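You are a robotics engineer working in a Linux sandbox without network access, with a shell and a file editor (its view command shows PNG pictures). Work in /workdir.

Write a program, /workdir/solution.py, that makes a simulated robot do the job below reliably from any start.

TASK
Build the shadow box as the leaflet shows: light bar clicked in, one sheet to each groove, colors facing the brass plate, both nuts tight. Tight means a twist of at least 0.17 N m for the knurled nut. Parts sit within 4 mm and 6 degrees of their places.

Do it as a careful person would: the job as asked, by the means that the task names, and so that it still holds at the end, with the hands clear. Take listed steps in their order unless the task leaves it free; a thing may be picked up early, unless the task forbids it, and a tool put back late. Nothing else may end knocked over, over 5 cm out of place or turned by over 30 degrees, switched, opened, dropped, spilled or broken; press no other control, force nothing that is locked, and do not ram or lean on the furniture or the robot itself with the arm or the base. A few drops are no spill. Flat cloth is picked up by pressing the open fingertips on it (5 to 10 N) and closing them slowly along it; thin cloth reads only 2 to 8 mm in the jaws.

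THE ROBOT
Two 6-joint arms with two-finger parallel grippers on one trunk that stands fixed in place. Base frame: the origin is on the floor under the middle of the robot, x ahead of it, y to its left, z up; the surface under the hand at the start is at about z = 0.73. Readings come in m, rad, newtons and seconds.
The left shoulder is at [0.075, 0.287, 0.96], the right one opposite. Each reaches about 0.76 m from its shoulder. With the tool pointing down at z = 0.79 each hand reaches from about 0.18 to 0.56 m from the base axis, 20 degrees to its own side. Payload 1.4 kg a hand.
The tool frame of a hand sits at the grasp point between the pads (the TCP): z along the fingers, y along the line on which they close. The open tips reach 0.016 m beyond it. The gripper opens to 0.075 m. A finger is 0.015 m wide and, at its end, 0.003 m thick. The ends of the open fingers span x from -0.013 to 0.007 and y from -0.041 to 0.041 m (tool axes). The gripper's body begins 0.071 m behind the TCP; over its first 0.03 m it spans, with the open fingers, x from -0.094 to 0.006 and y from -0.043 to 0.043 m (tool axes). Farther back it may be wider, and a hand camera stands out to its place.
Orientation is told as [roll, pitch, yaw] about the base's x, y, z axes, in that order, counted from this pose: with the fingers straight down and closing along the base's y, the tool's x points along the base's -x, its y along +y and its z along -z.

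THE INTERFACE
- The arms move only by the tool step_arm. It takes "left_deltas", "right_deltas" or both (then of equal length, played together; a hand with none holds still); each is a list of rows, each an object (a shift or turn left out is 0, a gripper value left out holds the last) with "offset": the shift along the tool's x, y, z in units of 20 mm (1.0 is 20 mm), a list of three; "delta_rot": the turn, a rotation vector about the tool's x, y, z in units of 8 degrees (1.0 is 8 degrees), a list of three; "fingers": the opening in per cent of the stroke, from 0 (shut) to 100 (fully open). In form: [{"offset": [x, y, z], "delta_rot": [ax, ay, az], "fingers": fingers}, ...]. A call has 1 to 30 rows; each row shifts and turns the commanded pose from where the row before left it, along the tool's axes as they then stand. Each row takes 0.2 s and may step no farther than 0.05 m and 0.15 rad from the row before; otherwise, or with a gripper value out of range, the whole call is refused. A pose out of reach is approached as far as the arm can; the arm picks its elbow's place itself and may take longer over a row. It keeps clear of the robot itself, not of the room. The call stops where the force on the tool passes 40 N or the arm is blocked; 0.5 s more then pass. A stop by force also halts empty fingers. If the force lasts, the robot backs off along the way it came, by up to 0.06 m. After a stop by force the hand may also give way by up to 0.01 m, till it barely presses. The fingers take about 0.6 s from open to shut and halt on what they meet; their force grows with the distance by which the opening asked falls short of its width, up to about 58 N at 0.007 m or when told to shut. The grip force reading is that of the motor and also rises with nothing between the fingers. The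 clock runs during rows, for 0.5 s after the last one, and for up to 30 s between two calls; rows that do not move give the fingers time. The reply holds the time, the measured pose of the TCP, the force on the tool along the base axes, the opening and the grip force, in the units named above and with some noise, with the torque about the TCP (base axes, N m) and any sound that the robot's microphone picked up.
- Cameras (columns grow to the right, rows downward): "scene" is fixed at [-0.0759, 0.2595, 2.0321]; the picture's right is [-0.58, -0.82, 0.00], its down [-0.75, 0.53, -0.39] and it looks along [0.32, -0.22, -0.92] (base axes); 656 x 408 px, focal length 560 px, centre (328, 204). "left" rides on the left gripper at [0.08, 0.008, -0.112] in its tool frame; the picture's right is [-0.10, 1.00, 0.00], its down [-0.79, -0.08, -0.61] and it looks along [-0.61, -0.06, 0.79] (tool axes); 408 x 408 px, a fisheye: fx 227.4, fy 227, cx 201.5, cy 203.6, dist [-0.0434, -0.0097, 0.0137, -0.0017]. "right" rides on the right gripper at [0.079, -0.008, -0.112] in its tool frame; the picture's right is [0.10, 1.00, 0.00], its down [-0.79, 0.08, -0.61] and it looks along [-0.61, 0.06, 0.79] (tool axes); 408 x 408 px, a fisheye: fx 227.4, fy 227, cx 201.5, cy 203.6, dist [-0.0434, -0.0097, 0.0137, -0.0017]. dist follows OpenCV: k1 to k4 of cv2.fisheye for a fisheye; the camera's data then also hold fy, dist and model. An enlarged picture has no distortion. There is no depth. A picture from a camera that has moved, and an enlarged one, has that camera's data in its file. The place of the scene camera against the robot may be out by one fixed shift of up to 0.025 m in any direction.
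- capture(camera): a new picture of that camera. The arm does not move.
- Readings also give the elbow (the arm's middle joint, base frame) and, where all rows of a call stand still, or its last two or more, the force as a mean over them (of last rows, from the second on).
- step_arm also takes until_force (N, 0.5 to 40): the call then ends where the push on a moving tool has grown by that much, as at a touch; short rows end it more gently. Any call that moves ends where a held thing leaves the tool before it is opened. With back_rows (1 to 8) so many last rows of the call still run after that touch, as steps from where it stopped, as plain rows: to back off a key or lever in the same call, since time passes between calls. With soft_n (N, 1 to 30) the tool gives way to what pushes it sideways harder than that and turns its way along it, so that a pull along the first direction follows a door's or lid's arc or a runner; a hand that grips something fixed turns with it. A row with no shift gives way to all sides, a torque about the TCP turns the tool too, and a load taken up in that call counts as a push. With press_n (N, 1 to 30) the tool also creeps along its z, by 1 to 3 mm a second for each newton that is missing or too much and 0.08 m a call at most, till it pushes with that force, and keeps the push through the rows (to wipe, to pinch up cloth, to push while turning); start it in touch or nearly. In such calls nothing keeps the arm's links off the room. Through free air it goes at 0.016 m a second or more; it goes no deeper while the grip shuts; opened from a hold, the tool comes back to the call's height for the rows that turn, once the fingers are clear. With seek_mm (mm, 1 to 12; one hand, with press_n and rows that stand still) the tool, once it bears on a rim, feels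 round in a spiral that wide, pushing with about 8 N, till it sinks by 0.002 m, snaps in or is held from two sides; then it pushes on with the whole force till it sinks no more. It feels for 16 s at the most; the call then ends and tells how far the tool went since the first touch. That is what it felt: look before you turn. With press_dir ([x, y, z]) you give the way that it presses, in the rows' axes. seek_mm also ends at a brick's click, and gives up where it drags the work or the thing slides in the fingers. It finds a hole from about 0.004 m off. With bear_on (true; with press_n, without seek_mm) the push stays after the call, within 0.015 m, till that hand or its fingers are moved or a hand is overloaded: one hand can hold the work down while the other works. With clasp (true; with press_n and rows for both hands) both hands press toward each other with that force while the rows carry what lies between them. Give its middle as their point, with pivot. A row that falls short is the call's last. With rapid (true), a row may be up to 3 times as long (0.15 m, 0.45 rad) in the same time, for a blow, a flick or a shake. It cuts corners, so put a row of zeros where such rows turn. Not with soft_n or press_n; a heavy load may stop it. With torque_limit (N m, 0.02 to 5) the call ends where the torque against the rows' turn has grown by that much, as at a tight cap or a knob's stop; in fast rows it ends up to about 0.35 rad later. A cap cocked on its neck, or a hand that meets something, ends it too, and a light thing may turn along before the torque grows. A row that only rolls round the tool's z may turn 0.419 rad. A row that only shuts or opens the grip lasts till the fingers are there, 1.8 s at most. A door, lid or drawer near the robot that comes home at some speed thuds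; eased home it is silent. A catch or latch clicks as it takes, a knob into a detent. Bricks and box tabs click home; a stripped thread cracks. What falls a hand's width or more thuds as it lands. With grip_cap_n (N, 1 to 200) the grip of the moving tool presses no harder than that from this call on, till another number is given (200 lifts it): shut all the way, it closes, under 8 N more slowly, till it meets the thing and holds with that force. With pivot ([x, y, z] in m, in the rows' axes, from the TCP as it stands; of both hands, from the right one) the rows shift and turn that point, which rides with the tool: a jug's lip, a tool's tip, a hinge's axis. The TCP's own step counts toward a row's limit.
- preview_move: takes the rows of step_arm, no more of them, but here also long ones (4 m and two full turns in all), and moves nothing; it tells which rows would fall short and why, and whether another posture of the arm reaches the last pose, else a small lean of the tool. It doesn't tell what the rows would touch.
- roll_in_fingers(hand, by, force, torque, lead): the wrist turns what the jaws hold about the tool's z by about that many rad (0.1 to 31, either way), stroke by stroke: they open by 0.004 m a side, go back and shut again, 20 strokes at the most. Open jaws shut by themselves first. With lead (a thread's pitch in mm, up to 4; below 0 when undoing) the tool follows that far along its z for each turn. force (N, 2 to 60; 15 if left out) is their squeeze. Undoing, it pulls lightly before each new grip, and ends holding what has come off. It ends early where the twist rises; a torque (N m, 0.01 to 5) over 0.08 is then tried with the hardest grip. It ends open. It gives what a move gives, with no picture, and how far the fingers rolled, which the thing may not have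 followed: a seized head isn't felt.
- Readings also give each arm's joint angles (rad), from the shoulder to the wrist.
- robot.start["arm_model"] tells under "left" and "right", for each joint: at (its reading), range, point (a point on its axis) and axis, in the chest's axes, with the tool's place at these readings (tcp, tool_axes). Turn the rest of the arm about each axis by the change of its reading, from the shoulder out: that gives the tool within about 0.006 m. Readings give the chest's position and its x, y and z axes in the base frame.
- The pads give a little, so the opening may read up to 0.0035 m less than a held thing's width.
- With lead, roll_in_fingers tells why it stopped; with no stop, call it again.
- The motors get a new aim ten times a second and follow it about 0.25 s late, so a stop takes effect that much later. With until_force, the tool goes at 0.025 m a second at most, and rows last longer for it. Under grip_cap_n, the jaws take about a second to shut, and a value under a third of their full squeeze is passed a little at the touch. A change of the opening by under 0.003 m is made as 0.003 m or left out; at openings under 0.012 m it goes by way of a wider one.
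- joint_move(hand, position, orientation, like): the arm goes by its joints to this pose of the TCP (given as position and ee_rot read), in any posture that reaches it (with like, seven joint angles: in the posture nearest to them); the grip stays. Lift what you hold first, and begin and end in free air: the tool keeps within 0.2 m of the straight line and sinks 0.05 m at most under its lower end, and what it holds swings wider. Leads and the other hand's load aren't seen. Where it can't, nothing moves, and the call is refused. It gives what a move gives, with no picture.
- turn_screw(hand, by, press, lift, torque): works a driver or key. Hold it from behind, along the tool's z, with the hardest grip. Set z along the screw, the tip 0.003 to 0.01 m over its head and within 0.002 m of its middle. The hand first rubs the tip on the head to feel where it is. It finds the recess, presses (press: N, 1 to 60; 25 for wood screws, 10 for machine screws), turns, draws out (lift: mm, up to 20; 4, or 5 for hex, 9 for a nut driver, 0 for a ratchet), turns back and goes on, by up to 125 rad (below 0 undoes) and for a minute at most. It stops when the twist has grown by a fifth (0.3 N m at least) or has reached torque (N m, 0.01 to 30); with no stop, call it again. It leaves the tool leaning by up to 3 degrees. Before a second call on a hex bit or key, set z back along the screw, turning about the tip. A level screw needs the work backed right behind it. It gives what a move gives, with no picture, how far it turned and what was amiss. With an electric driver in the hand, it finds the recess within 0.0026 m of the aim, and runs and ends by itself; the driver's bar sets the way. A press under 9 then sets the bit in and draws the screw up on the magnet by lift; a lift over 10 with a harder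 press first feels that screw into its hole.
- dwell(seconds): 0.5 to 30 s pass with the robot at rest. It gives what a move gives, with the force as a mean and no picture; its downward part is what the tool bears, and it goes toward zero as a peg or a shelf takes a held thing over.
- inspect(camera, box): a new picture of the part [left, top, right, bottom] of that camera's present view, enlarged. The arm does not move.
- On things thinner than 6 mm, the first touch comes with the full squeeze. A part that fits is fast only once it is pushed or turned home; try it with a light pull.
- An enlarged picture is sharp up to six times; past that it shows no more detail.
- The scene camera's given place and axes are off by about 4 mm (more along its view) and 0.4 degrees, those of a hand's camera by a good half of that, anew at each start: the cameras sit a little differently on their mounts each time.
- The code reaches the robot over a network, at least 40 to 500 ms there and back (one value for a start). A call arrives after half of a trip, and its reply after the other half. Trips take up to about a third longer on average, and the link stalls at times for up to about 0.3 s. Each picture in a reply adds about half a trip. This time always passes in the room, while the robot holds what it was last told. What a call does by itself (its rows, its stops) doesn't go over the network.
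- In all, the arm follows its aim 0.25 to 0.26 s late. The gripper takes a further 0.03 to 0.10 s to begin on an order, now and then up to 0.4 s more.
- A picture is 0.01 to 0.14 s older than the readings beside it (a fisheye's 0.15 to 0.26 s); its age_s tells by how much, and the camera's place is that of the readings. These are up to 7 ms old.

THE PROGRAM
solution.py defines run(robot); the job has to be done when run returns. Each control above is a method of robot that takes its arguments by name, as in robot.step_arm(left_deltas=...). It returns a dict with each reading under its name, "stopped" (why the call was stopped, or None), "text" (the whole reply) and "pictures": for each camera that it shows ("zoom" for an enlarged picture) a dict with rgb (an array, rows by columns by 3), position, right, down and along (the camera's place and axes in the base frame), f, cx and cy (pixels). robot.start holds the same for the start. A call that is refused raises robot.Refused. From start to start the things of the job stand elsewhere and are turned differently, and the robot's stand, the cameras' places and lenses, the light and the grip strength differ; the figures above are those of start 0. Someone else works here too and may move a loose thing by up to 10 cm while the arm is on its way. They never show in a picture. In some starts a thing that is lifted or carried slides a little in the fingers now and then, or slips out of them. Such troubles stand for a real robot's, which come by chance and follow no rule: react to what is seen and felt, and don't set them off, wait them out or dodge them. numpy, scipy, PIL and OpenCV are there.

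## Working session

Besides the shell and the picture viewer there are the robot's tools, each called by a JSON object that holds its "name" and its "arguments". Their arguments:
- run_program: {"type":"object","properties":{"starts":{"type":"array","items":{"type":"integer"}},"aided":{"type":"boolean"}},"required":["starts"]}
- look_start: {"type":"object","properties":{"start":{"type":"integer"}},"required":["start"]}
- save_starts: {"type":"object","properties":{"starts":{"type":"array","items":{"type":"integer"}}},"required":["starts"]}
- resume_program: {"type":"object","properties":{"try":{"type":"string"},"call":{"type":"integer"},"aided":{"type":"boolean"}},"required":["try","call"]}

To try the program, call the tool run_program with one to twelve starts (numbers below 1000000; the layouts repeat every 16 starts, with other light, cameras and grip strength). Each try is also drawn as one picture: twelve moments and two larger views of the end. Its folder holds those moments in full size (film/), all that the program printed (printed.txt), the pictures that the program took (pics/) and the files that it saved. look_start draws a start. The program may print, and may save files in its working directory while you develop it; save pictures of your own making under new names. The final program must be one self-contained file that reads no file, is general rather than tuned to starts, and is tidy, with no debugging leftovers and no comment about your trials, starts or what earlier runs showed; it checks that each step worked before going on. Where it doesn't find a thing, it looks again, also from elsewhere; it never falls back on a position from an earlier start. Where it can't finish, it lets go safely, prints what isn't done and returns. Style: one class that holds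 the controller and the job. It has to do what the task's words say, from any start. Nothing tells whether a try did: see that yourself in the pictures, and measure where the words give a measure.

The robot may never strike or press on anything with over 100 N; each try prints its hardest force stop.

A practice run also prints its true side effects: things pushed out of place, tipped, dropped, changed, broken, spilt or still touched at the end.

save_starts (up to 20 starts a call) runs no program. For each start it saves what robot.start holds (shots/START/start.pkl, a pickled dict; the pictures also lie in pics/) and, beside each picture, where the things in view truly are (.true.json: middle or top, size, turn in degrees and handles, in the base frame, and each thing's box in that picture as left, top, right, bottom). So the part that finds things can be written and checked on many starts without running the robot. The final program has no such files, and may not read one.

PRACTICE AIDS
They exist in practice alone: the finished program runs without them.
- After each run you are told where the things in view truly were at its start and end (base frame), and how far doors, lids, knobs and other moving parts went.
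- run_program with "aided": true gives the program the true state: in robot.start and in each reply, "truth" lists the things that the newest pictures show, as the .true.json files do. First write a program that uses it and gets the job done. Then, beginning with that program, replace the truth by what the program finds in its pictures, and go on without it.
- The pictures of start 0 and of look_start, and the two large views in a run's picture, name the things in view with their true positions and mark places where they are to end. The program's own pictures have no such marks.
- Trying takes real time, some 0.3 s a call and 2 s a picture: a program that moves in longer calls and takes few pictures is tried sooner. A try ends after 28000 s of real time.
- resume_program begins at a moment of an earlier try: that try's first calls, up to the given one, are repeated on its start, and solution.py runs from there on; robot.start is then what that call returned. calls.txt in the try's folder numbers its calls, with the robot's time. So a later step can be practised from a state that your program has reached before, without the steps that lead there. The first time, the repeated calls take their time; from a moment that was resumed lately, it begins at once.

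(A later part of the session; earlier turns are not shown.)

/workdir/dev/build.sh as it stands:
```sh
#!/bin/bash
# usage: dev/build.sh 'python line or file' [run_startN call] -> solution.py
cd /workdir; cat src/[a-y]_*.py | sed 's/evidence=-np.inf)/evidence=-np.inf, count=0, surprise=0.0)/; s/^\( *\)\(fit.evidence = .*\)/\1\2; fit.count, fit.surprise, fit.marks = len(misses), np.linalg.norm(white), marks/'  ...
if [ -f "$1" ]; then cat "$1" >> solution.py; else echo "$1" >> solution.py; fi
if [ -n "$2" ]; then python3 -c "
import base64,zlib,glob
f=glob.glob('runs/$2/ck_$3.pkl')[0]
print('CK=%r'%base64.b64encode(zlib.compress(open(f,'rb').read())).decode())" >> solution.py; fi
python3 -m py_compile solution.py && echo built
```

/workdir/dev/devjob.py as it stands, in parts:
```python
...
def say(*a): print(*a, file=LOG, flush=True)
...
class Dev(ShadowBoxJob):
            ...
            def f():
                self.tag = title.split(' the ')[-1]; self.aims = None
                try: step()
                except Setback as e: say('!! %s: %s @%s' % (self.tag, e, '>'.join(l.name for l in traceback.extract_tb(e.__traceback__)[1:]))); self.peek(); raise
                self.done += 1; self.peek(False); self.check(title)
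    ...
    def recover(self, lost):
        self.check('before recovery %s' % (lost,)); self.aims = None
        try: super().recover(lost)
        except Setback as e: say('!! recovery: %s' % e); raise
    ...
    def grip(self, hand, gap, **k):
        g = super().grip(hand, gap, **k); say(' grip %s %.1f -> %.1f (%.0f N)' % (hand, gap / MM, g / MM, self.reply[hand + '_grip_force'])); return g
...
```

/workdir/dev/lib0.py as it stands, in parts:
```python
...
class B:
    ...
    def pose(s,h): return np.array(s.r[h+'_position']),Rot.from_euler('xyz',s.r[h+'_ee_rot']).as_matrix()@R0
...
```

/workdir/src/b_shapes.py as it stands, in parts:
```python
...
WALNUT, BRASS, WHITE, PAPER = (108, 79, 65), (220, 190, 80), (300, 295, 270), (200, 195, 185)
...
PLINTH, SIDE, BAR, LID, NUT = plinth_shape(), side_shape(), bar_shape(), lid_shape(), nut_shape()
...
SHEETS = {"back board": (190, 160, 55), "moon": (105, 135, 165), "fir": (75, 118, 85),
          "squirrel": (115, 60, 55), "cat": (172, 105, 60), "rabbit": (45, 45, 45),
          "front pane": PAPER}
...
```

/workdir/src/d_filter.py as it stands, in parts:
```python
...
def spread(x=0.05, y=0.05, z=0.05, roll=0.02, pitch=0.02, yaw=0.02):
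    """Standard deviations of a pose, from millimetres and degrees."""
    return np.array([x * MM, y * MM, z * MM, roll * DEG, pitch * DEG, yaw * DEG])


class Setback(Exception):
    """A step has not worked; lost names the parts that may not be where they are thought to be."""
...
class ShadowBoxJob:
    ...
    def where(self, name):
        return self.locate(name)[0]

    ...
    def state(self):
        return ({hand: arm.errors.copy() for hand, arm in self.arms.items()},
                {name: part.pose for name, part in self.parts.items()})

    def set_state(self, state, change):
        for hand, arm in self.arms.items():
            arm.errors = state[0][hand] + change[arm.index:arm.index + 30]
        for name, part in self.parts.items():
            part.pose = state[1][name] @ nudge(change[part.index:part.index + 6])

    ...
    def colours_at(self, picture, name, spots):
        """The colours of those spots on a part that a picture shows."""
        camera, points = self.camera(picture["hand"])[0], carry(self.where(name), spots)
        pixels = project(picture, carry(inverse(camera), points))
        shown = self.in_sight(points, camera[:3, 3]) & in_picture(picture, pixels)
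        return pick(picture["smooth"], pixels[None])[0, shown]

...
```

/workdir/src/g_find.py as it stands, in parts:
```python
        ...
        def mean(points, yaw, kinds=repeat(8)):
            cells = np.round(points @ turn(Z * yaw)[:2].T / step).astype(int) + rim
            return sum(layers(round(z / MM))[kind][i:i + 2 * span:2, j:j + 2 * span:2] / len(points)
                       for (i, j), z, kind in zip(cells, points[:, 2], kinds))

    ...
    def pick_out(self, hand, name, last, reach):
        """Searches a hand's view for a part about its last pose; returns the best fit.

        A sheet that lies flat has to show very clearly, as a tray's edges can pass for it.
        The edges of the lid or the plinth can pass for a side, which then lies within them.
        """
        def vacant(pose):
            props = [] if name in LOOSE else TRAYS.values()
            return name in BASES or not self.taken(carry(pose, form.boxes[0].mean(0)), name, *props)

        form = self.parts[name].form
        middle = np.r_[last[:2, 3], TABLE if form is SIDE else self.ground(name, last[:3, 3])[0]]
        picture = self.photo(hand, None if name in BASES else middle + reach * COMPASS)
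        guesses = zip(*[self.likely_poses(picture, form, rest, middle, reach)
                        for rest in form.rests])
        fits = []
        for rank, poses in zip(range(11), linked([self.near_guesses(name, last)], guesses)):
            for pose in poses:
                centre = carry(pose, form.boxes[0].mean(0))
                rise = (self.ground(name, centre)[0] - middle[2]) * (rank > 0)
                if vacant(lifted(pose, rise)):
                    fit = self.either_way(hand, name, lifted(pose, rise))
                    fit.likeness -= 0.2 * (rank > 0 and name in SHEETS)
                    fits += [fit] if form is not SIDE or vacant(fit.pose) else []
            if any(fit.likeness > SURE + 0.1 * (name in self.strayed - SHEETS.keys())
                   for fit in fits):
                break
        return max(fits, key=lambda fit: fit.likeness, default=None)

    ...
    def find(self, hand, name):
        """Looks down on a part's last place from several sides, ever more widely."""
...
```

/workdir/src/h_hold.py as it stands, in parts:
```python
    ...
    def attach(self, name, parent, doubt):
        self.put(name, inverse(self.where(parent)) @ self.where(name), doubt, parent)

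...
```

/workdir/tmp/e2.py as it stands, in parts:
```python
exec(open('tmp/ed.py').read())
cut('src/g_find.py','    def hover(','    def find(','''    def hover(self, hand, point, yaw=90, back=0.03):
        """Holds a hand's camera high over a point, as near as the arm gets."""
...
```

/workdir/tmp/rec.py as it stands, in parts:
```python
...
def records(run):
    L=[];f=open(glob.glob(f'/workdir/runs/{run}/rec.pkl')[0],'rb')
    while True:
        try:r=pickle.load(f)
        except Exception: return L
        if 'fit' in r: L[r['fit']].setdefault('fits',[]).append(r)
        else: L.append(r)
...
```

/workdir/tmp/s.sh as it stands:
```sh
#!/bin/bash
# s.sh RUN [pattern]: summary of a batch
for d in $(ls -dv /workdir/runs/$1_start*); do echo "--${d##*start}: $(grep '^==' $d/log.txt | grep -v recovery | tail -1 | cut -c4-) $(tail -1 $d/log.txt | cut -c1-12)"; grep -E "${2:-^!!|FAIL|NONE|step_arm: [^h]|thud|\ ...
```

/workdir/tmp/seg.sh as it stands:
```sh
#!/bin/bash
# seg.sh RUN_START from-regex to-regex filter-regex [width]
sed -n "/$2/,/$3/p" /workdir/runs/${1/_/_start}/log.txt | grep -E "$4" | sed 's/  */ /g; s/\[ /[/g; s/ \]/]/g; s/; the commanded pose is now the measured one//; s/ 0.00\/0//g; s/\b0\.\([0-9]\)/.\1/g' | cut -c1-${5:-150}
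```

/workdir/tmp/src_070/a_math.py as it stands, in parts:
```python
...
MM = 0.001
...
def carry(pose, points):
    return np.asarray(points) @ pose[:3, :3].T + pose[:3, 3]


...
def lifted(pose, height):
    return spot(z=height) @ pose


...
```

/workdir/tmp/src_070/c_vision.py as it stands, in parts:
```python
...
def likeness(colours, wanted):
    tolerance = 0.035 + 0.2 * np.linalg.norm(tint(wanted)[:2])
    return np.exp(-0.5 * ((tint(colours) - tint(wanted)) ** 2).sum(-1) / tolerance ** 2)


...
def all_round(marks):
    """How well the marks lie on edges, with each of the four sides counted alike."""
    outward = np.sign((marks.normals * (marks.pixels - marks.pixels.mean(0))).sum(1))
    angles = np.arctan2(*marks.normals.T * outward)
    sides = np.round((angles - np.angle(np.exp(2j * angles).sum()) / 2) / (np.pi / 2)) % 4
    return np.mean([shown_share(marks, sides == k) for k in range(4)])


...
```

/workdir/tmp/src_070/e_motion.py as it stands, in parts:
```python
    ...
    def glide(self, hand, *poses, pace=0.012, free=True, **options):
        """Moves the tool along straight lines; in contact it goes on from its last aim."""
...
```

View /workdir/tmp/m.png

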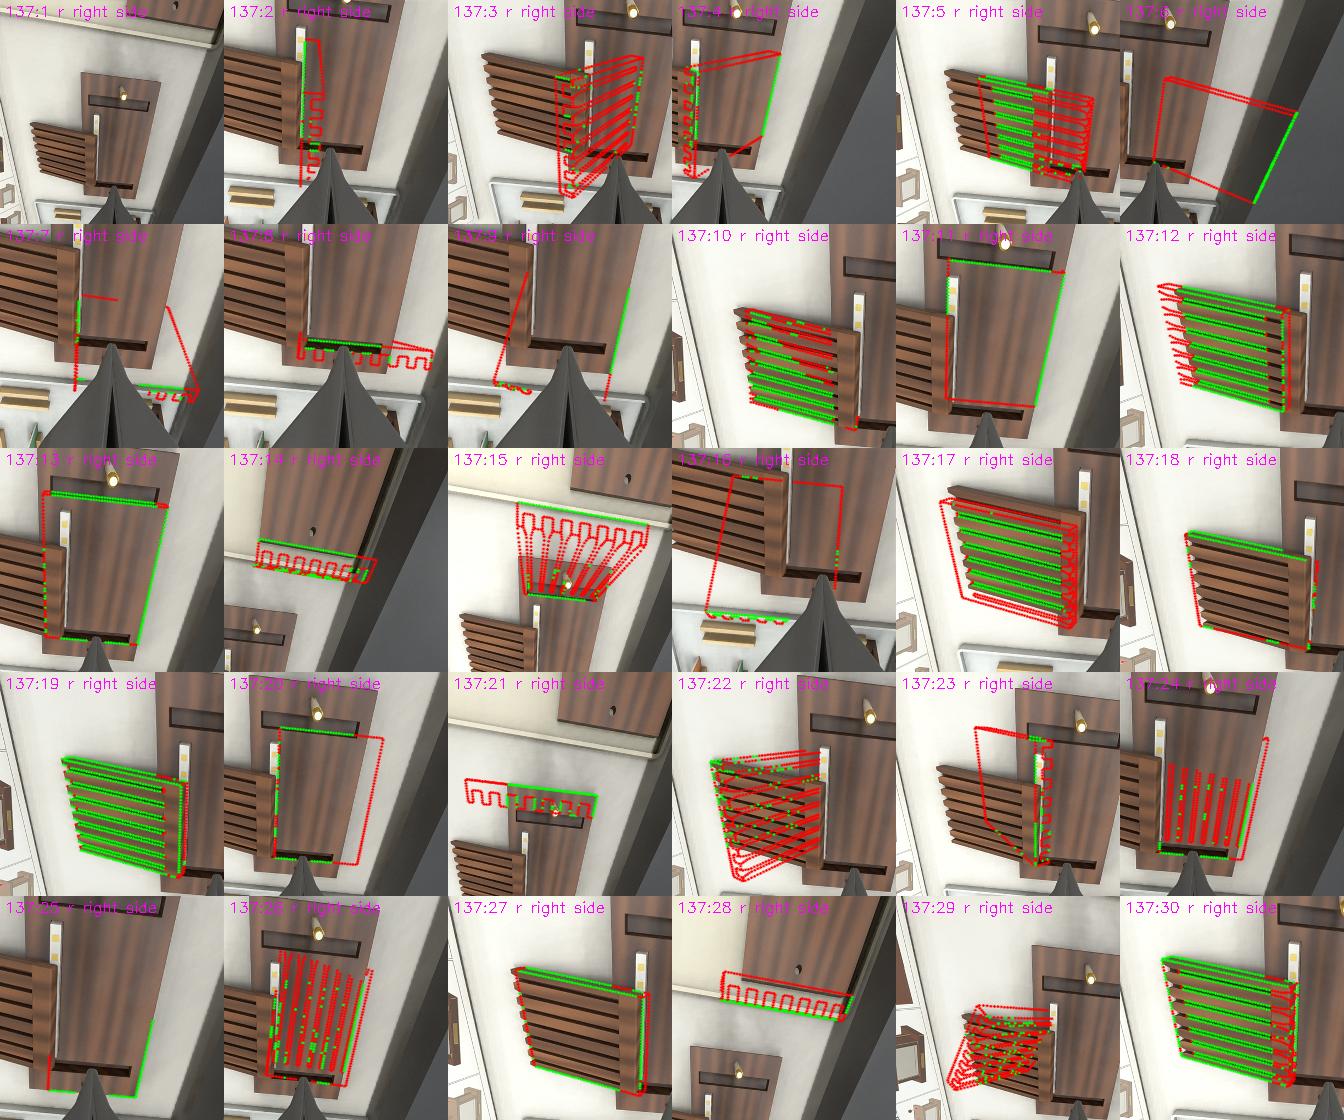

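```bash
cd /workdir && grep -n -A14 "^def all_round\|^def shown_share\|^def likeness" src/c_vision.py; python3 - <<'E'
import sys;sys.path.insert(0,'/workdir/tmp')
from rec import *
import numpy as np
L=records('074_start137')
for i in (10,11,12,13,19,27,30,89,312):
    print(i,[(round(f['q'],2),len(f['hits']),round((f['hits']-.4).sum())) for f in L[i]['fits'] if f['hits'] is not None])
for run,i in (('069_start102',81),('065_start81',99),('065_start80',87),('048_start8',74),('049_start4',10),('049_start4',41),('048_start4',100),('048_start2',81)):
  try:
    L=records(run); print(run,i,[(round(f['q'],2),len(f['hits']),round((f['hits']-.4).sum())) for f in L[i]['fits'] if f['hits'] is not None])
  except Exception as e: print(run,e)
E
```

```text
38:def likeness(colours, wanted):
39-    tolerance = 0.035 + 0.2 * np.linalg.norm(tint(wanted)[:2])
40-    return np.exp(-0.5 * ((tint(colours) - tint(wanted)) ** 2).sum(-1) / tolerance ** 2)
41-
42-
43-def edge_fields(view):
44-    """For eight courses, how clearly an edge of that course passes near each pixel."""
45-    slopes = np.stack([cv2.Sobel(view, -1, 0, 1), cv2.Sobel(view, -1, 1, 0)], axis=-1) / 4
46-    brightness = view.mean(2) + 30
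47-    fields = []
48-    for angle in np.arange(8) * np.pi / 8:
49-        across = slopes @ np.float32([-np.sin(angle), np.cos(angle)])
50-        along = slopes @ np.float32([np.cos(angle), np.sin(angle)])
51-        contrast = (np.linalg.norm(across, axis=2) - 2 * np.linalg.norm(along, axis=2)) / brightness
52-        contrast = cv2.GaussianBlur(contrast, (0, 0), 1).clip(0)
--
129:def shown_share(marks, which, hits=0.0, count=0.5):
130-    """The share of some marks that lie on edges, with so many hits in so many taken for granted."""
131-    due = np.maximum(marks.due, marks.hits)
132-    return (marks.hits[which].sum() + hits) / (due[which].sum() + count)
133-
134-
135:def all_round(marks):
136-    """How well the marks lie on edges, with each of the four sides counted alike."""
137-    outward = np.sign((marks.normals * (marks.pixels - marks.pixels.mean(0))).sum(1))
138-    angles = np.arctan2(*marks.normals.T * outward)
139-    sides = np.round((angles - np.angle(np.exp(2j * angles).sum()) / 2) / (np.pi / 2)) % 4
140-    return np.mean([shown_share(marks, sides == k) for k in range(4)])
141-
142-
143-def likeliest_shift(strength, modes, rng):
144-    """Anneals a swarm over the uncertain directions; modes holds pixels per sigma."""
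145-    sizes = np.sqrt((modes ** 2).mean(0))
146-    swarm = rng.normal(size=(1500, len(sizes))) * 1.3
147-    swarm[0] = 0
148-    middle, rows = strength.shape[1] // 2, np.arange(len(strength)) * strength.shape[1]
149-    blur = max(sizes[0] / 2.5, 1.2)
10 [(np.float64(0.26), 844, -122), (np.float64(0.54), 570, 78)]
11 [(np.float64(0.47), 108, 8), (np.float64(0.56), 181, 30)]
12 [(np.float64(0.7), 761, 231), (np.float64(0.17), 961, -221)]
13 [(np.float64(0.49), 228, 20), (np.float64(0.7), 224, 68)]
19 [(np.float64(0.87), 710, 336), (np.float64(0.24), 916, -146)]
27 [(np.float64(0.61), 251, 53), (np.float64(0.22), 147, -27)]
30 [(np.float64(0.65), 768, 196), (np.float64(0.72), 847, 271)]
89 [(np.float64(0.62), 241, 53), (np.float64(0.46), 196, 12)]
312 [(np.float64(0.42), 148, 4), (np.float64(0.62), 204, 45)]
069_start102 81 [(np.float64(0.77), 200, 75), (np.float64(0.25), 408, -59)]
065_start81 99 [(np.float64(0.75), 194, 69), (np.float64(0.28), 412, -51)]
065_start80 87 [(np.float64(0.79), 204, 82), (np.float64(0.22), 388, -71)]
048_start8 74 [(np.float64(0.83), 180, 79), (np.float64(0.57), 450, 77)]
049_start4 10 [(np.float64(0.75), 171, 61), (np.float64(0.75), 171, 61)]
049_start4 41 [(np.float64(0.88), 424, 204), (np.float64(0.18), 693, -153)]
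048_start4 100 [(np.float64(0.75), 172, 61), (np.float64(0.75), 172, 61)]
048_start2 81 [(np.float64(0.7), 198, 61), (np.float64(0.24), 414, -68)]
```

```bash
cd /workdir && sed -n 28,41p src/c_vision.py; cat tmp/rec.py | head -60
```

```text
                     borderMode=cv2.BORDER_REPLICATE)


def tint(colours):
    """Colours as points that lie the closer together the more alike they look."""
    red, green, blue = np.moveaxis(np.asarray(colours, np.float32), -1, 0)
    total = red + green + blue + 30
    return np.stack([(red - green) / total, (green - blue) / total, 0.08 * np.log(total)], axis=-1)


def likeness(colours, wanted):
    tolerance = 0.035 + 0.2 * np.linalg.norm(tint(wanted)[:2])
    return np.exp(-0.5 * ((tint(colours) - tint(wanted)) ** 2).sum(-1) / tolerance ** 2)

import pickle,glob,cv2
def records(run):
    L=[];f=open(glob.glob(f'/workdir/runs/{run}/rec.pkl')[0],'rb')
    while True:
        try:r=pickle.load(f)
        except Exception: return L
        if 'fit' in r: L[r['fit']].setdefault('fits',[]).append(r)
        else: L.append(r)
def pic(l): return dict(l['pic'],rgb=cv2.imdecode(l['pic']['rgb'],1))
```

```bash
cd /workdir && cat > dev/t_like.py <<'E'

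Plain = Dev
class Dev(Plain):
    def either_way(self, hand, name, pose):
        f = super().either_way(hand, name, pose)
        if f.quality > .55:
            st = self.state(); self.set_state(f.start, f.change)
            c = self.colours_at(self.lastpic, name, SIDE.skin); self.set_state(st, 0 * f.change)
            say('  cand[%d] q%.2f round %.2f wood %.2f n%d ev %.0f' % (f.number, f.quality, all_round(f.marks), likeness(c, WALNUT).mean(), len(c), f.evidence), np.round(np.percentile(c, (10, 50, 90), axis=0)).ravel(), np.round(carry(f.pose, SIDE.boxes[0].mean(0)) / MM), round(np.degrees(np.arccos(f.pose[2, 2]))))
        return f
    def develop(self, *a): self.lastpic = super().develop(*a); return self.lastpic
def body(j): j.recover(()); j.find('right', 'right side')
E
dev/build.sh dev/t_like.py 072_start137 350
```

```text
built
```

{"name": "resume_program", "arguments": {"try": "072_start137", "call": 350, "aided": true}}

```text
start 137: the program ran to its end; ended at 635 s after 80 calls; force stops 0; side effects: none; picture: runs/075_start137/film.png
truly, at the start (base frame, m): shadow box plinth middle [0.303, 0.01, 0.813], turned -6.0 degrees; grooved side middle [0.235, 0.195, 0.801], turned -90.0 degrees; grooved side middle [0.385, 0.195, 0.801], turned -90.0 degrees; rabbit paper-cut middle [0.312, 0.328, 0.791], turned -90.0 degrees; cat paper-cut middle [0.436, 0.328, 0.791], turned -90.0 degrees; squirrel paper-cut middle [0.188, 0.328, 0.791], turned -90.0 degrees; fir paper-cut middle [0.374, 0.328, 0.791], turned -90.0 degrees; moon paper-cut middle [0.249, 0.328, 0.791], turned -90.0 degrees; front pane middle [0.385, -0.288, 0.791], turned -90.0 degrees; back board middle [0.435, -0.289, 0.791], turned -90.0 degrees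; shadow box lid middle [0.222, -0.287, 0.753], turned -90.0 degrees; light bar middle [0.315, -0.265, 0.739], turned 87.0 degrees; knurled nut middle [0.431, -0.402, 0.742], turned -17.0 degrees; knurled nut middle [0.328, -0.389, 0.742], turned 90.0 degrees; woodwork tray middle [0.305, -0.288, 0.742], turned -90.0 degrees; paper-cut tray middle [0.31, 0.29, 0.742], turned -90.0 degrees
truly, at the end (base frame, m): shadow box plinth middle [0.28, 0.002, 0.813], turned -89.0 degrees; grooved side middle [0.235, 0.195, 0.801], turned -90.0 degrees; grooved side middle [0.375, 0.023, 0.759], turned 1.0 degrees; rabbit paper-cut middle [0.312, 0.328, 0.791], turned -90.0 degrees; cat paper-cut middle [0.436, 0.328, 0.791], turned -90.0 degrees; squirrel paper-cut middle [0.188, 0.328, 0.791], turned -90.0 degrees; fir paper-cut middle [0.374, 0.328, 0.791], turned -90.0 degrees; moon paper-cut middle [0.249, 0.328, 0.791], turned -90.0 degrees; front pane middle [0.385, -0.288, 0.791], turned -90.0 degrees; back board middle [0.435, -0.289, 0.791], turned -90.0 degrees; shadow box lid middle [0.222, -0.287, 0.753], turned -90.0 degrees; light bar middle [0.315, 0.002, 0.762], turned 91.0 degrees; knurled nut middle [0.431, -0.402, 0.742], turned -17.0 degrees; knurled nut middle [0.328, -0.389, 0.742], turned 90.0 degrees; paper-cut tray middle [0.31, 0.29, 0.742], turned -90.0 degrees; woodwork tray middle [0.305, -0.288, 0.742], turned -90.0 degrees
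```

```bash
cd /workdir && grep -E "cand|pick|ERROR" runs/075_start137/log.txt | cut -c1-200
```

```text
 pick berth right right side False [0] q0.20 first 0.20 n504
  cand[11] q0.58 round 0.53 wood 0.81 n203 ev 32 [ 75.  60.  51. 102.  77.  65. 131.  99.  84.] [277. -10. 757.] 90
  cand[12] q0.86 round 0.56 wood 0.55 n271 ev 354 [ 32.  19.  11.  98.  67.  50. 148. 134. 122.] [383.  17. 757.] 109
  cand[13] q0.69 round 0.67 wood 0.75 n221 ev 66 [ 45.  32.  24.  98.  73.  61. 123.  94.  79.] [287. -16. 800.] 91
  cand[18] q0.57 round 0.46 wood 0.63 n199 ev 32 [ 44.  27.  17.  95.  67.  50. 134.  89.  63.] [383.  20. 746.] 82
  cand[19] q0.78 round 0.49 wood 0.54 n271 ev 268 [ 31.  18.   9.  95.  65.  47. 171. 161. 148.] [391.  16. 754.] 109
  cand[20] q0.56 round 0.59 wood 0.56 n270 ev 41 [ 31.  18.  11.  95.  66.  49. 158. 148. 143.] [380.  16. 759.] 106
  cand[33] q0.60 round 0.37 wood 0.54 n267 ev 149 [ 30.  17.   9. 100.  68.  49. 216. 214. 201.] [381.  33. 754.] 108
  cand[38] q0.59 round 0.49 wood 0.80 n200 ev 42 [ 50.  40.  35. 100.  76.  64. 128.  97.  81.] [278. -11. 759.] 92
  cand[45] q0.84 round 0.58 wood 0.83 n151 ev 35 [ 55.  42.  35.  91.  68.  58. 113.  82.  66.] [275.  39. 751.] 92
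  cand[52] q0.58 round 0.48 wood 0.79 n201 ev 34 [ 49.  37.  32.  93.  70.  59. 119.  90.  76.] [278. -11. 759.] 92
  cand[54] q0.67 round 0.57 wood 0.76 n208 ev 52 [ 46.  33.  25. 103.  77.  64. 129.  99.  82.] [287. -16. 800.] 91
  cand[59] q0.67 round 0.54 wood 0.69 n210 ev 55 [ 67.  54.  46.  96.  76.  63. 117. 101.  93.] [278. -50. 760.] 91
  cand[67] q0.65 round 0.53 wood 0.72 n240 ev 50 [ 74.  59.  51. 107.  82.  68. 129. 109. 100.] [283. -52. 788.] 90
  cand[72] q0.60 round 0.43 wood 0.55 n191 ev 39 [ 64.  55.  47. 105.  87.  75. 179. 175. 166.] [283. -66. 751.] 97
  cand[73] q0.79 round 0.49 wood 0.58 n271 ev 290 [ 30.  17.   9.  94.  65.  49. 129.  92.  84.] [377.  17. 759.] 109
 pick[13] right right side at [288. -82. 801.] -117 0.17 0.08 0.19 0.25 0.26 0.25 0.19 0.27 0.27 0.53 0.56 0.67 0.34 0.17 0.17 0.23 0.46 0.49 0.56 0.22 0.09 0.23 0.11 0.37 0.11 0.39 0.35 0.24 0.23 0.0
```

```bash
cd /workdir && python3 - <<'E'
p='src/g_find.py'; s=open(p).read()
s=s.replace('''                    fit = self.either_way(hand, name, lifted(pose, rise))
                    fit.likeness -= 0.2 * (rank > 0 and name in SHEETS)
                    fits += [fit] if form is not SIDE or vacant(fit.pose) else []
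''','''                    fit = self.either_way(hand, name, lifted(pose, rise))
                    fit.likeness -= 0.2 * (rank > 0 and name in SHEETS)
                    if form is SIDE:
                        fit.likeness += (fit.evidence - 120) / 1500 - (not vacant(fit.pose))
                    fits.append(fit)
''')
s=s.replace('''        The edges of the lid or the plinth can pass for a side, which then lies within them.
''','''        The lid or the plinth can pass for a side, so its many grooves count in its favour.
''')
open(p,'w').write(s)
E
awk 'length>100{print FILENAME": "FNR}' src/*.py; dev/build.sh $'STOP=5\ndef body(j): j.recover(()); j.run()' 072_start137 350
```

```text
built
```

{"name": "resume_program", "arguments": {"try": "072_start137", "call": 350, "aided": true}}

```text
start 137: the program ran to its end; ended at 1074 s after 485 calls; force stops 0; side effects: none; picture: runs/076_start137/film.png
truly, at the start (base frame, m): shadow box plinth middle [0.303, 0.01, 0.813], turned -6.0 degrees; grooved side middle [0.235, 0.195, 0.801], turned -90.0 degrees; grooved side middle [0.385, 0.195, 0.801], turned -90.0 degrees; rabbit paper-cut middle [0.312, 0.328, 0.791], turned -90.0 degrees; cat paper-cut middle [0.436, 0.328, 0.791], turned -90.0 degrees; squirrel paper-cut middle [0.188, 0.328, 0.791], turned -90.0 degrees; fir paper-cut middle [0.374, 0.328, 0.791], turned -90.0 degrees; moon paper-cut middle [0.249, 0.328, 0.791], turned -90.0 degrees; front pane middle [0.385, -0.288, 0.791], turned -90.0 degrees; back board middle [0.435, -0.289, 0.791], turned -90.0 degrees; shadow box lid middle [0.222, -0.287, 0.753], turned -90.0 degrees; light bar middle [0.315, -0.265, 0.739], turned 87.0 degrees; knurled nut middle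 [0.431, -0.402, 0.742], turned -17.0 degrees; knurled nut middle [0.328, -0.389, 0.742], turned 90.0 degrees; woodwork tray middle [0.305, -0.288, 0.742], turned -90.0 degrees; paper-cut tray middle [0.31, 0.29, 0.742], turned -90.0 degrees
truly, at the end (base frame, m): shadow box plinth middle [0.279, 0.003, 0.813], turned -89.0 degrees; grooved side middle [0.239, 0.202, 0.801], turned -87.0 degrees; grooved side middle [0.396, 0.126, 0.752], turned -5.0 degrees; rabbit paper-cut middle [0.312, 0.337, 0.791], turned -88.0 degrees; cat paper-cut middle [0.436, 0.34, 0.791], turned -87.0 degrees; squirrel paper-cut middle [0.188, 0.333, 0.791], turned -88.0 degrees; fir paper-cut middle [0.374, 0.338, 0.791], turned -88.0 degrees; moon paper-cut middle [0.247, 0.335, 0.791], turned -88.0 degrees; front pane middle [0.385, -0.288, 0.791], turned -90.0 degrees; back board middle [0.435, -0.289, 0.791], turned -90.0 degrees; shadow box lid middle [0.222, -0.287, 0.753], turned -90.0 degrees; light bar middle [0.314, 0.004, 0.762], turned 91.0 degrees; knurled nut middle [0.431, -0.402, 0.742], turned -17.0 degrees; knurled nut middle [0.328, -0.389, 0.742], turned 90.0 degrees; paper-cut tray middle [0.311, 0.301, 0.742], turned -87.0 degrees; woodwork tray middle [0.305, -0.288, 0.742], turned -90.0 degrees
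Setback: the fingers have missed the right side.
Setback: the fingers have missed the right side.
Setback: the fingers have missed the right side.
Setback: the fingers have missed the right side.
Setback: the fingers have missed the right side.
Not done: set in the right side, set in the left side.
```

```bash
cd /workdir && tmp/seg.sh 076_137 '.' 'end t' 'pick|!!|truth|front|see|==' 170 | grep -v model | head -60
```

```text
 truth#350 grooved side [375 23 759 1 109]
 truth#350 knurled nut [328 -389 742 90 0]
== before recovery (): checkpoint 350 t=0 cpu=1
 pick berth right right side False [0] q0.22 first .22 n503
 pick[12] right right side at [321. 17. 778.] -1 .09 -.15 .13 -.05 .18 .14 .10 .19 .45 .29 .72 .45 .30 .01 .17 .28 .32 .71 .34 .08 -.09 .04 -.98 -.58 -.07 .38 .02 -.04 .5
 front[76] right side 1.0 182/.57 -67/.26
 see[77] right q0.83 n652 s2.5 right side [-3.5 -3. 2.3] [.31 -.16 .15] 
 see[78] right q0.83 n656 s0.9 right side [-.4 -.1 .2] [-.01 .02 .07] 
 truth#443 grooved side [379 29 758 1 109]
 truth#444 grooved side [383 50 758 1 107]
!! right side: the fingers have missed the right side @fit_side>take_to>take>set_right>take_up>take_hold
== before recovery ('right side',): checkpoint 446 t=672 cpu=34
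 pick berth left right side False
 pick[90] left right side at [327. 53. 777.] 1 .18 -.07 -.05 -.16 .14 .32 .14 .14 .46 .28 .64 .39 .23 -.11 .05 .14 -.47 .63 .54 .15 .04 -.06 .42 -.56 .39 .38 .12 .01 .02 
 front[153] right side .0 193/.59 -85/.25
 see[154] right q0.90 n673 s1.9 right side [-2.4 .7 2.6] [.37 .33 -.24] 
 see[155] right q0.91 n646 s1.8 right side [-.4 -.9 1.1] [-.39 .07 .3] 
 truth#539 grooved side [392 61 752 1 103]
!! right side: the fingers have missed the right side @fit_side>take_to>take>set_right>take_up>take_hold
== before recovery ('right side',): checkpoint 542 t=765 cpu=67
 pick berth left right side False
 pick[165] left right side at [465. 56. 736.] 1 .17 -.03 .20 -.20 .12 .19 -.09 -.02 .70 .27 .69 .35 .13 -.07 .13 -1.05 -.66 -.02 .67 -.05 .27 .38 -.39 .67 .35 .28 .22 .19
 front[229] right side 1.0 144/.55 -68/.28
 see[230] right q0.71/.71/.71/.71/.67 n758 s0.4 right side [-2.3 2.6 .4] [.03 .25 -.33] 
 see[231] right q0.71/.71/.71/.71/.71 n722 s0.1 right side [-0. -0. .1] [.04 -.03 -.07] 
 truth#635 grooved side [394 86 752 1 103]
!! right side: the fingers have missed the right side @fit_side>take_to>take>set_right>take_up>take_hold
== before recovery ('right side',): checkpoint 637 t=858 cpu=101
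 pick berth left right side False
 pick[282] left right side at [465. 82. 735.] 1 .67 .08 -.14 -.08 -.03 .14 .10 .14 .55 .50 .63 .40 -.09 -.03 .16 .37 .48 .47 .68 .06 .04 .20 .03 .27 .66 .46 -.05 -.11 .22
 front[307] right side 1.0 205/.57 181/.38
 see[308] right q0.65/.66/.66/.70/.70 n734 s0.2 right side [-.7 .6 1.5] [.02 .43 -.07] 
 see[309] right q0.65/.65/.69/.65/.65 n701 s0.5 right side [.2 -0. .1] [-.08 .07 -.08] 
 truth#732 grooved side [393 109 752 1 103]
!! right side: the fingers have missed the right side @fit_side>take_to>take>set_right>take_up>take_hold
== before recovery ('right side',): checkpoint 734 t=956 cpu=139
 pick berth left right side False
 pick[342] left right side at [336. 109. 766.] -1 .66 .08 -.06 -.14 -.06 .09 -.03 .18 .51 .46 .61 .55 .10 -.14 .04 .30 .47 .41 .55 .13 -.05 .19 .40 .30 .49 .31 .06 .02 .0
 front[386] right side .0 181/.54 -89/.26
 see[387] right q0.84 n589 s1.4 right side [-1.3 -1. -1.7] [.12 .43 .24] 
 see[388] right q0.83 n555 s0.7 right side [-.2 -.5 -0.] [-.12 -.02 .01] 
 truth#829 grooved side [239 203 801 -87 1]
 truth#829 grooved side [396 126 752 -7 103]
 truth#829 rabbit paper-cut [312 337 791 -88 3]
 truth#829 cat paper-cut [436 340 791 -87 3]
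 truth#829 fir paper-cut [374 338 791 -88 2]
 truth#829 moon paper-cut [248 335 791 -88 0]
 truth#829 paper-cut tray [311 301 742 -87 0]
!! right side: the fingers have missed the right side @fit_side>take_to>take>set_right>take_up>take_hold
```

```bash
cd /workdir; tmp/seg.sh 076_137 'front.76' 'before recovery' '.' 170 | grep -v model | head -30; python3 tmp/w.py 3 0.9 076_137=76:78
```

```text
 front[76] right side 1.0 182/.57 -67/.26
 move#436 left rows 23 at [208 441 1020] lag [-2.5 .7 .2 .2 .1 -.1] F [1.1 .9 0.] Tz .04 gap 75.0
 grip right 30.0 -> 30.1 (0 N)
 move#439 right rows 33 at [374 -44 797] lag [-1. 1.6 3.1 -.1 -.4 -0.] F [.9 -.5 .4] Tz .01 gap 30.1
 see[77] right q0.83 n652 s2.5 right side [-3.5 -3. 2.3] [.31 -.16 .15] 
 move#441 right rows 8 at [380 -38 779] lag [.1 -1.7 -1.9 -.2 0. -.2] F [-.3 -.8 1.3] Tz .01 gap 30.1
 see[78] right q0.83 n656 s0.9 right side [-.4 -.1 .2] [-.01 .02 .07] 
 truth#443 grooved side [379 29 758 1 109]
 move#443 right rows 8 at [386 -25 763] lag [-1.4 .6 -0. .1 .4 .4] F [-.5 -1.5 1.2] Tz .00 gap 30.1
 truth#444 grooved side [383 50 758 1 107]
 grip right .0 -> .0 (43 N)
 grip right 30.0 -> 30.1 (0 N)
!! right side: the fingers have missed the right side @fit_side>take_to>take>set_right>take_up>take_hold
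== before recovery ('right side',): checkpoint 446 t=672 cpu=34
```

View /workdir/tmp/m.png

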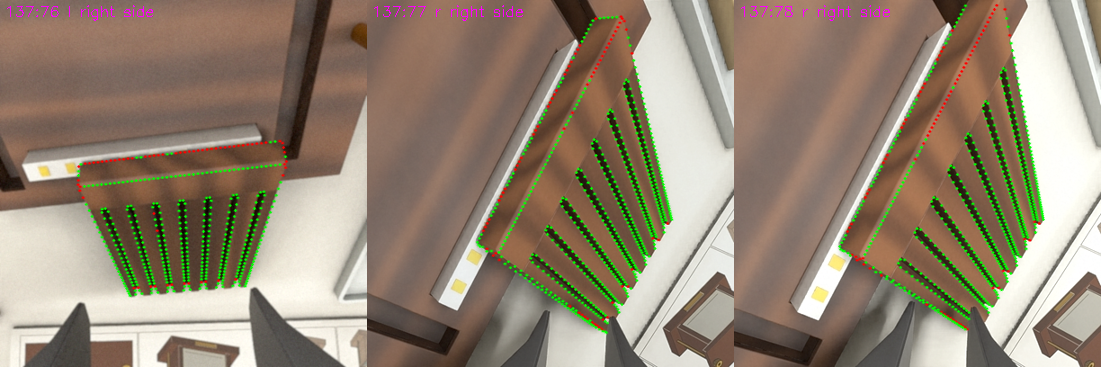

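```bash
cd /workdir && cat > dev/t_sides.py <<'E'

Plain = Dev
class Dev(Plain):
    def __init__(self, robot, ck=None):
        super().__init__(robot, ck)
        p = [t['centre'] for t in robot.start.get('truth', []) if 'plinth' in t['name']][0]
        r = np.random.default_rng(int(abs(p[1]) * 1e4))
        DROPS['right side'] = [int(r.integers(1, 3)), 0, int(r.integers(1, 3))]; DROPS['left side'] = [int(r.integers(1, 3))]
        a = str(r.choice(list(SHEETS)[:3])); self.dropin = {a: 98}; say('forced', DROPS, self.dropin)
    def sink(self, hand, name, place, height):
        r = super().sink(hand, name, place, height)
        if r and abs(self.dropin.get(name, -9) * MM - height) < 1e-6:
            del self.dropin[name]; self.grip(hand, self.arms[hand].gap + .006); self.robot.dwell(seconds=1); say('   DROPPED', name)
            self.attach(name, None, spread()); self.glide(hand, lifted(self.where(hand), .002)); self.grip(hand, 0)
            raise Setback('dropped', name)
        return r
STOP = 9
E
dev/build.sh dev/t_sides.py
```

```text
built
```

{"name": "run_program", "arguments": {"starts": [140,141,142,143], "aided": true}}

```text
start 140: the program ran to its end; ended at 817 s after 524 calls; force stops 0; side effects: none; picture: runs/077_start140/film.png
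truly, at the start (base frame, m): shadow box plinth middle [0.488, -0.068, 0.813], turned 166.0 degrees; grooved side middle [0.435, 0.145, 0.801], turned -90.0 degrees; grooved side middle [0.585, 0.145, 0.801], turned -90.0 degrees; rabbit paper-cut middle [0.512, 0.278, 0.791], turned -90.0 degrees; cat paper-cut middle [0.636, 0.278, 0.791], turned -90.0 degrees; squirrel paper-cut middle [0.388, 0.278, 0.791], turned -90.0 degrees; fir paper-cut middle [0.574, 0.278, 0.791], turned -90.0 degrees; moon paper-cut middle [0.449, 0.278, 0.791], turned -90.0 degrees; front pane middle [0.589, -0.35, 0.791], turned -90.0 degrees; back board middle [0.639, -0.35, 0.791], turned -90.0 degrees; shadow box lid middle [0.427, -0.35, 0.753], turned -90.0 degrees; light bar middle [0.534, -0.35, 0.744], turned -90.0 degrees; knurled nut middle [0.534, -0.249, 0.742], turned 90.0 degrees; knurled nut middle [0.608, -0.455, 0.742], turned 126.0 degrees; woodwork tray middle [0.51, -0.35, 0.742], turned -90.0 degrees; paper-cut tray middle [0.51, 0.24, 0.742], turned -90.0 degrees
truly, at the end (base frame, m): shadow box plinth middle [0.38, -0.034, 0.813], turned -90.0 degrees; grooved side middle [0.38, 0.044, 0.805], turned -90.0 degrees; grooved side middle [0.379, -0.112, 0.805], turned 90.0 degrees; rabbit paper-cut middle [0.413, 0.279, 0.791], turned -90.0 degrees; cat paper-cut middle [0.537, 0.279, 0.791], turned -90.0 degrees; squirrel paper-cut middle [0.289, 0.28, 0.791], turned -90.0 degrees; fir paper-cut middle [0.393, -0.035, 0.813], turned -90.0 degrees; moon paper-cut middle [0.407, -0.035, 0.813], turned -90.0 degrees; front pane middle [0.487, -0.352, 0.791], turned -89.0 degrees; back board middle [0.422, -0.033, 0.813], turned -90.0 degrees; shadow box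 lid middle [0.326, -0.353, 0.753], turned -89.0 degrees; knurled nut middle [0.432, -0.251, 0.742], turned 91.0 degrees; knurled nut middle [0.508, -0.456, 0.742], turned 126.0 degrees; paper-cut tray middle [0.41, 0.241, 0.742], turned -90.0 degrees; woodwork tray middle [0.409, -0.352, 0.742], turned -89.0 degrees; shadow box leaflet middle [0.816, -0.091, 0.863], turned -87.0 degrees
Setback: the left arm has stopped: out of reach.
Setback: the right arm has stopped: out of reach.
Setback: the left arm has stopped: out of reach.
Setback: dropped.
The shadow box is built.

start 141: the program ran to its end; ended at 817 s after 577 calls; force stops 0; side effects: none; picture: runs/077_start141/film.png
truly, at the start (base frame, m): shadow box plinth middle [0.424, -0.09, 0.813], turned -104.0 degrees; grooved side middle [0.335, 0.095, 0.801], turned -90.0 degrees; grooved side middle [0.485, 0.095, 0.801], turned -90.0 degrees; rabbit paper-cut middle [0.412, 0.228, 0.791], turned -90.0 degrees; cat paper-cut middle [0.536, 0.228, 0.791], turned -90.0 degrees; squirrel paper-cut middle [0.288, 0.228, 0.791], turned -90.0 degrees; fir paper-cut middle [0.474, 0.228, 0.791], turned -90.0 degrees; moon paper-cut middle [0.349, 0.228, 0.791], turned -90.0 degrees; front pane middle [0.489, -0.4, 0.791], turned -90.0 degrees; back board middle [0.539, -0.4, 0.791], turned -90.0 degrees; shadow box lid middle [0.327, -0.4, 0.753], turned -90.0 degrees; light bar middle [0.434, -0.4, 0.744], turned -90.0 degrees; knurled nut middle [0.43, -0.289, 0.742], turned 80.0 degrees; knurled nut middle [0.456, -0.489, 0.742], turned 117.0 degrees; paper-cut tray middle [0.41, 0.19, 0.742], turned -90.0 degrees; woodwork tray middle [0.41, -0.4, 0.742], turned -90.0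 degrees
truly, at the end (base frame, m): shadow box plinth middle [0.291, -0.08, 0.813], turned -92.0 degrees; grooved side middle [0.294, -0.002, 0.805], turned -92.0 degrees; grooved side middle [0.289, -0.158, 0.805], turned 88.0 degrees; rabbit paper-cut middle [0.412, 0.228, 0.791], turned -90.0 degrees; cat paper-cut middle [0.536, 0.228, 0.791], turned -90.0 degrees; squirrel paper-cut middle [0.288, 0.228, 0.791], turned -90.0 degrees; fir paper-cut middle [0.305, -0.08, 0.813], turned -92.0 degrees; moon paper-cut middle [0.319, -0.082, 0.813], turned -92.0 degrees; front pane middle [0.489, -0.4, 0.791], turned -90.0 degrees; back board middle [0.334, -0.082, 0.813], turned -92.0 degrees; shadow box lid middle [0.327, -0.4, 0.753], turned -90.0 degrees; knurled nut middle [0.43, -0.289, 0.742], turned 80.0 degrees; knurled nut middle [0.456, -0.489, 0.742], turned 117.0 degrees; paper-cut tray middle [0.41, 0.19, 0.742], turned -90.0 degrees; woodwork tray middle [0.41, -0.4, 0.742], turned -90.0 degrees; shadow box leaflet middle [0.692, -0.103, 0.863], turned -90.0 degrees
Setback: the left arm has stopped: out of reach.
Setback: the right arm has stopped: out of reach.
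Setback: the left arm has stopped: out of reach.
Setback: dropped.
The shadow box is built.

start 142: the program ran to its end; ended at 759 s after 549 calls; force stops 0; side effects: none; picture: runs/077_start142/film.png
truly, at the start (base frame, m): shadow box plinth middle [0.379, -0.006, 0.813], turned 175.0 degrees; grooved side middle [0.284, 0.189, 0.801], turned -89.0 degrees; grooved side middle [0.434, 0.192, 0.801], turned -89.0 degrees; rabbit paper-cut middle [0.359, 0.323, 0.791], turned -89.0 degrees; cat paper-cut middle [0.483, 0.326, 0.791], turned -89.0 degrees; squirrel paper-cut middle [0.235, 0.32, 0.791], turned -89.0 degrees; fir paper-cut middle [0.421, 0.324, 0.791], turned -89.0 degrees; moon paper-cut middle [0.296, 0.322, 0.791], turned -89.0 degrees; front pane middle [0.433, -0.289, 0.791], turned -90.0 degrees; back board middle [0.483, -0.289, 0.791], turned -90.0 degrees; shadow box lid middle [0.271, -0.289, 0.753], turned -90.0 degrees; light bar middle [0.378, -0.289, 0.744], turned -90.0 degrees; knurled nut middle [0.43, -0.178, 0.742], turned 145.0 degrees; knurled nut middle [0.378, -0.39, 0.742], turned 90.0 degrees; woodwork tray middle [0.354, -0.289, 0.742], turned -90.0 degrees; paper-cut tray middle [0.357, 0.285, 0.742], turned -89.0 degrees
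truly, at the end (base frame, m): shadow box plinth middle [0.288, 0.002, 0.813], turned -90.0 degrees; grooved side middle [0.289, 0.079, 0.805], turned -90.0 degrees; grooved side middle [0.287, -0.076, 0.805], turned 89.0 degrees; rabbit paper-cut middle [0.359, 0.323, 0.791], turned -89.0 degrees; cat paper-cut middle [0.483, 0.326, 0.791], turned -89.0 degrees; squirrel paper-cut middle [0.235, 0.32, 0.791], turned -89.0 degrees; fir paper-cut middle [0.302, 0.001, 0.813], turned -91.0 degrees; moon paper-cut middle [0.317, 0.0, 0.813], turned -91.0 degrees; front pane middle [0.433, -0.289, 0.791], turned -90.0 degrees; back board middle [0.33, 0.002, 0.813], turned -91.0 degrees; shadow box lid middle [0.271, -0.289, 0.753], turned -90.0 degrees; knurled nut middle [0.43, -0.178, 0.742], turned 145.0 degrees; knurled nut middle [0.378, -0.39, 0.742], turned 90.0 degrees; paper-cut tray middle [0.357, 0.285, 0.742], turned -89.0 degrees; woodwork tray middle [0.354, -0.289, 0.742], turned -90.0 degrees; shadow box leaflet middle [0.662, -0.029, 0.863], turned -86.0 degrees
Setback: the left arm has stopped: out of reach.
Setback: the right arm has stopped: out of reach.
Setback: the left arm has stopped: out of reach.
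Setback: dropped.
The shadow box is built.

start 143: the program ran to its end; ended at 912 s after 564 calls; force stops 0; side effects: none; picture: runs/077_start143/film.png
truly, at the start (base frame, m): shadow box plinth middle [0.366, -0.026, 0.813], turned -83.0 degrees; grooved side middle [0.285, 0.195, 0.801], turned -90.0 degrees; grooved side middle [0.435, 0.195, 0.801], turned -90.0 degrees; rabbit paper-cut middle [0.362, 0.328, 0.791], turned -90.0 degrees; cat paper-cut middle [0.486, 0.328, 0.791], turned -90.0 degrees; squirrel paper-cut middle [0.238, 0.328, 0.791], turned -90.0 degrees; fir paper-cut middle [0.424, 0.328, 0.791], turned -90.0 degrees; moon paper-cut middle [0.299, 0.328, 0.791], turned -90.0 degrees; front pane middle [0.434, -0.296, 0.791], turned -89.0 degrees; back board middle [0.484, -0.295, 0.791], turned -89.0 degrees; shadow box lid middle [0.271, -0.298, 0.753], turned -89.0 degrees; light bar middle [0.378, -0.297, 0.744], turned -89.0 degrees; knurled nut middle [0.395, -0.194, 0.742], turned 5.0 degrees; knurled nut middle [0.38, -0.398, 0.742], turned 91.0 degrees; woodwork tray middle [0.354, -0.297, 0.742], turned -89.0 degrees; paper-cut tray middle [0.36, 0.29, 0.742], turned -90.0 degrees
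truly, at the end (base frame, m): shadow box plinth middle [0.276, 0.003, 0.813], turned -92.0 degrees; grooved side middle [0.279, 0.081, 0.805], turned -92.0 degrees; grooved side middle [0.274, -0.075, 0.805], turned 88.0 degrees; rabbit paper-cut middle [0.362, 0.328, 0.791], turned -90.0 degrees; cat paper-cut middle [0.486, 0.328, 0.791], turned -90.0 degrees; squirrel paper-cut middle [0.238, 0.328, 0.791], turned -90.0 degrees; fir paper-cut middle [0.29, 0.004, 0.813], turned -92.0 degrees; moon paper-cut middle [0.305, 0.001, 0.813], turned -92.0 degrees; front pane middle [0.434, -0.296, 0.791], turned -89.0 degrees; back board middle [0.318, 0.003, 0.813], turned -92.0 degrees; shadow box lid middle [0.271, -0.298, 0.753], turned -89.0 degrees; knurled nut middle [0.395, -0.194, 0.742], turned 5.0 degrees; knurled nut middle [0.38, -0.398, 0.742], turned 91.0 degrees; paper-cut tray middle [0.36, 0.29, 0.742], turned -90.0 degrees; woodwork tray middle [0.354, -0.297, 0.742], turned -89.0 degrees
Setback: the left arm has stopped: out of reach.
Setback: the right arm has stopped: out of reach.
Setback: the left arm has stopped: out of reach.
Setback: the left arm finds no free way.
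Setback: dropped.
The shadow box is built.
```

```bash
cd /workdir && N=24 W=120 tmp/s.sh 077 'forced|^!!|pick.*(side|moon|fir|board)|DROPPED'
```

```text
--140: slide in the fir: checkpoint 524 t=816 cpu=99 end t=816
forced {'right side': [2, 0, 1], 'left side': [1]} {'back board': 98}
 #163 DROPPED
!! right side: the left arm has stopped: out of reach @fit_side>take_to>take>rise>glide>play>play
 pick berth left right side False
 pick[65] left right side at [584. 140. 733.] -90 0.84 0.07 0.25 -0.07 0.01 ev 98
 #202 DROPPED
!! right side: the right arm has stopped: out of reach @fit_side>take_to>take>rise>glide>play>play
 pick berth right right side True [75] q0.58 first 0.58 n448
 #263 DROPPED
!! left side: the left arm has stopped: out of reach @fit_side>take_to>take>rise>glide>play>play
 pick berth left left side False
 pick[104] left left side at [439. 140. 733.] -90 0.56 -0.05 0.10 -0.03 0.22 0.06 -0.13 0.09 -0.02 0.33 0.14 0.32 0.57 -
 DROPPED back board
!! back board: dropped @fit_sheet>enter><genexpr>>sink
 pick berth right back board True [193] q0.03 first 0.03 n475 [194] q0.75 first 0.91 n793
--141: slide in the fir: checkpoint 577 t=817 cpu=130 end t=817
forced {'right side': [2, 0, 1], 'left side': [2]} {'back board': 98}
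 #141 DROPPED
!! right side: the left arm has stopped: out of reach @fit_side>take_to>take>rise>glide>play>play
 pick berth left right side False
 pick[78] left right side at [480. 96. 734.] -90 0.63 0.01 0.20 -1.08 0.11 0.12 0.29 0.11 -inf 0.04 -0.03 -0.07 -0.03 0.
 #244 DROPPED
!! right side: the right arm has stopped: out of reach @fit_side>take_to>take>rise>glide>play>play
 pick berth right right side True [129] q0.72 first 0.72 n547
 #313 DROPPED
!! left side: the left arm has stopped: out of reach @fit_side>take_to>take>rise>glide>play>play
 pick berth left left side False
 pick[199] left left side at [327. 96. 734.] -89 0.74 -0.05 0.25 -0.03 0.10 0.17 -0.07 0.14 -0.86 0.37 -0.06 0.42 0.33 -
 DROPPED back board
!! back board: dropped @fit_sheet>enter><genexpr>>sink
 pick berth right back board True [263] q0.13 first 0.13 n549 [264] q0.81 first 0.92 n888
--142: slide in the fir: checkpoint 549 t=759 cpu=112 end t=759
forced {'right side': [1, 0, 1], 'left side': [1]} {'back board': 98}
 #133 DROPPED
!! right side: the left arm has stopped: out of reach @fit_side>take_to>take>rise>glide>play>play
 pick berth left right side False
 pick[51] left right side at [426. 195. 735.] -88 0.71 -0.01 0.15 -0.10 0.12 0.14 0.18 0.13 -0.86 -0.84 -0.97 0.33 0.12 
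 #242 DROPPED
!! right side: the right arm has stopped: out of reach @fit_side>take_to>take>rise>glide>play>play
 pick berth left right side True [131] q0.78 first 0.80 n464
 #303 DROPPED
!! left side: the left arm has stopped: out of reach @fit_side>take_to>take>rise>glide>play>play
 pick berth left left side False
 pick[193] left left side at [273. 194. 733.] -89 0.65 0.02 0.21 -0.08 0.22 0.08 0.18 0.05 0.09 0.12 -0.02 -0.08 -0.02 0
 DROPPED back board
!! back board: dropped @fit_sheet>enter><genexpr>>sink
 pick berth left back board True [247] q0.00 first 0.00 n0 [248] q0.80 first 0.94 n828
--143: slide in the fir: checkpoint 564 t=911 cpu=148 end t=911
forced {'right side': [2, 0, 2], 'left side': [1]} {'fir': 98}
 #156 DROPPED
!! right side: the left arm has stopped: out of reach @fit_side>take_to>take>rise>glide>play>play
 pick berth left right side False
 pick[66] left right side at [439. 196. 735.] -89 0.59 -0.01 0.11 -0.09 0.11 0.01 0.27 0.08 0.02 -0.63 -0.07 0.33 0.07 -
 #263 DROPPED
!! right side: the right arm has stopped: out of reach @fit_side>take_to>take>rise>glide>play>play
 pick berth left right side True [144] q0.73 first 0.73 n493
 #324 DROPPED
!! left side: the left arm has stopped: out of reach @fit_side>take_to>take>rise>glide>play>play
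 pick berth left left side False
 pick[161] left left side at [285. 197. 734.] -89 0.74 0.00 0.19 -0.05 0.15 0.15 0.14 0.12 -0.04 0.35 -0.06 0.09 0.06 -0
!! left side: the left arm finds no free way @fit_side>bring>bring>travel>route
 DROPPED fir
!! fir: dropped @fit_sheet>enter><genexpr>>sink
 pick berth left fir True [278] q0.22 first 0.22 n783 [279] q0.77 first 0.90 n862
```

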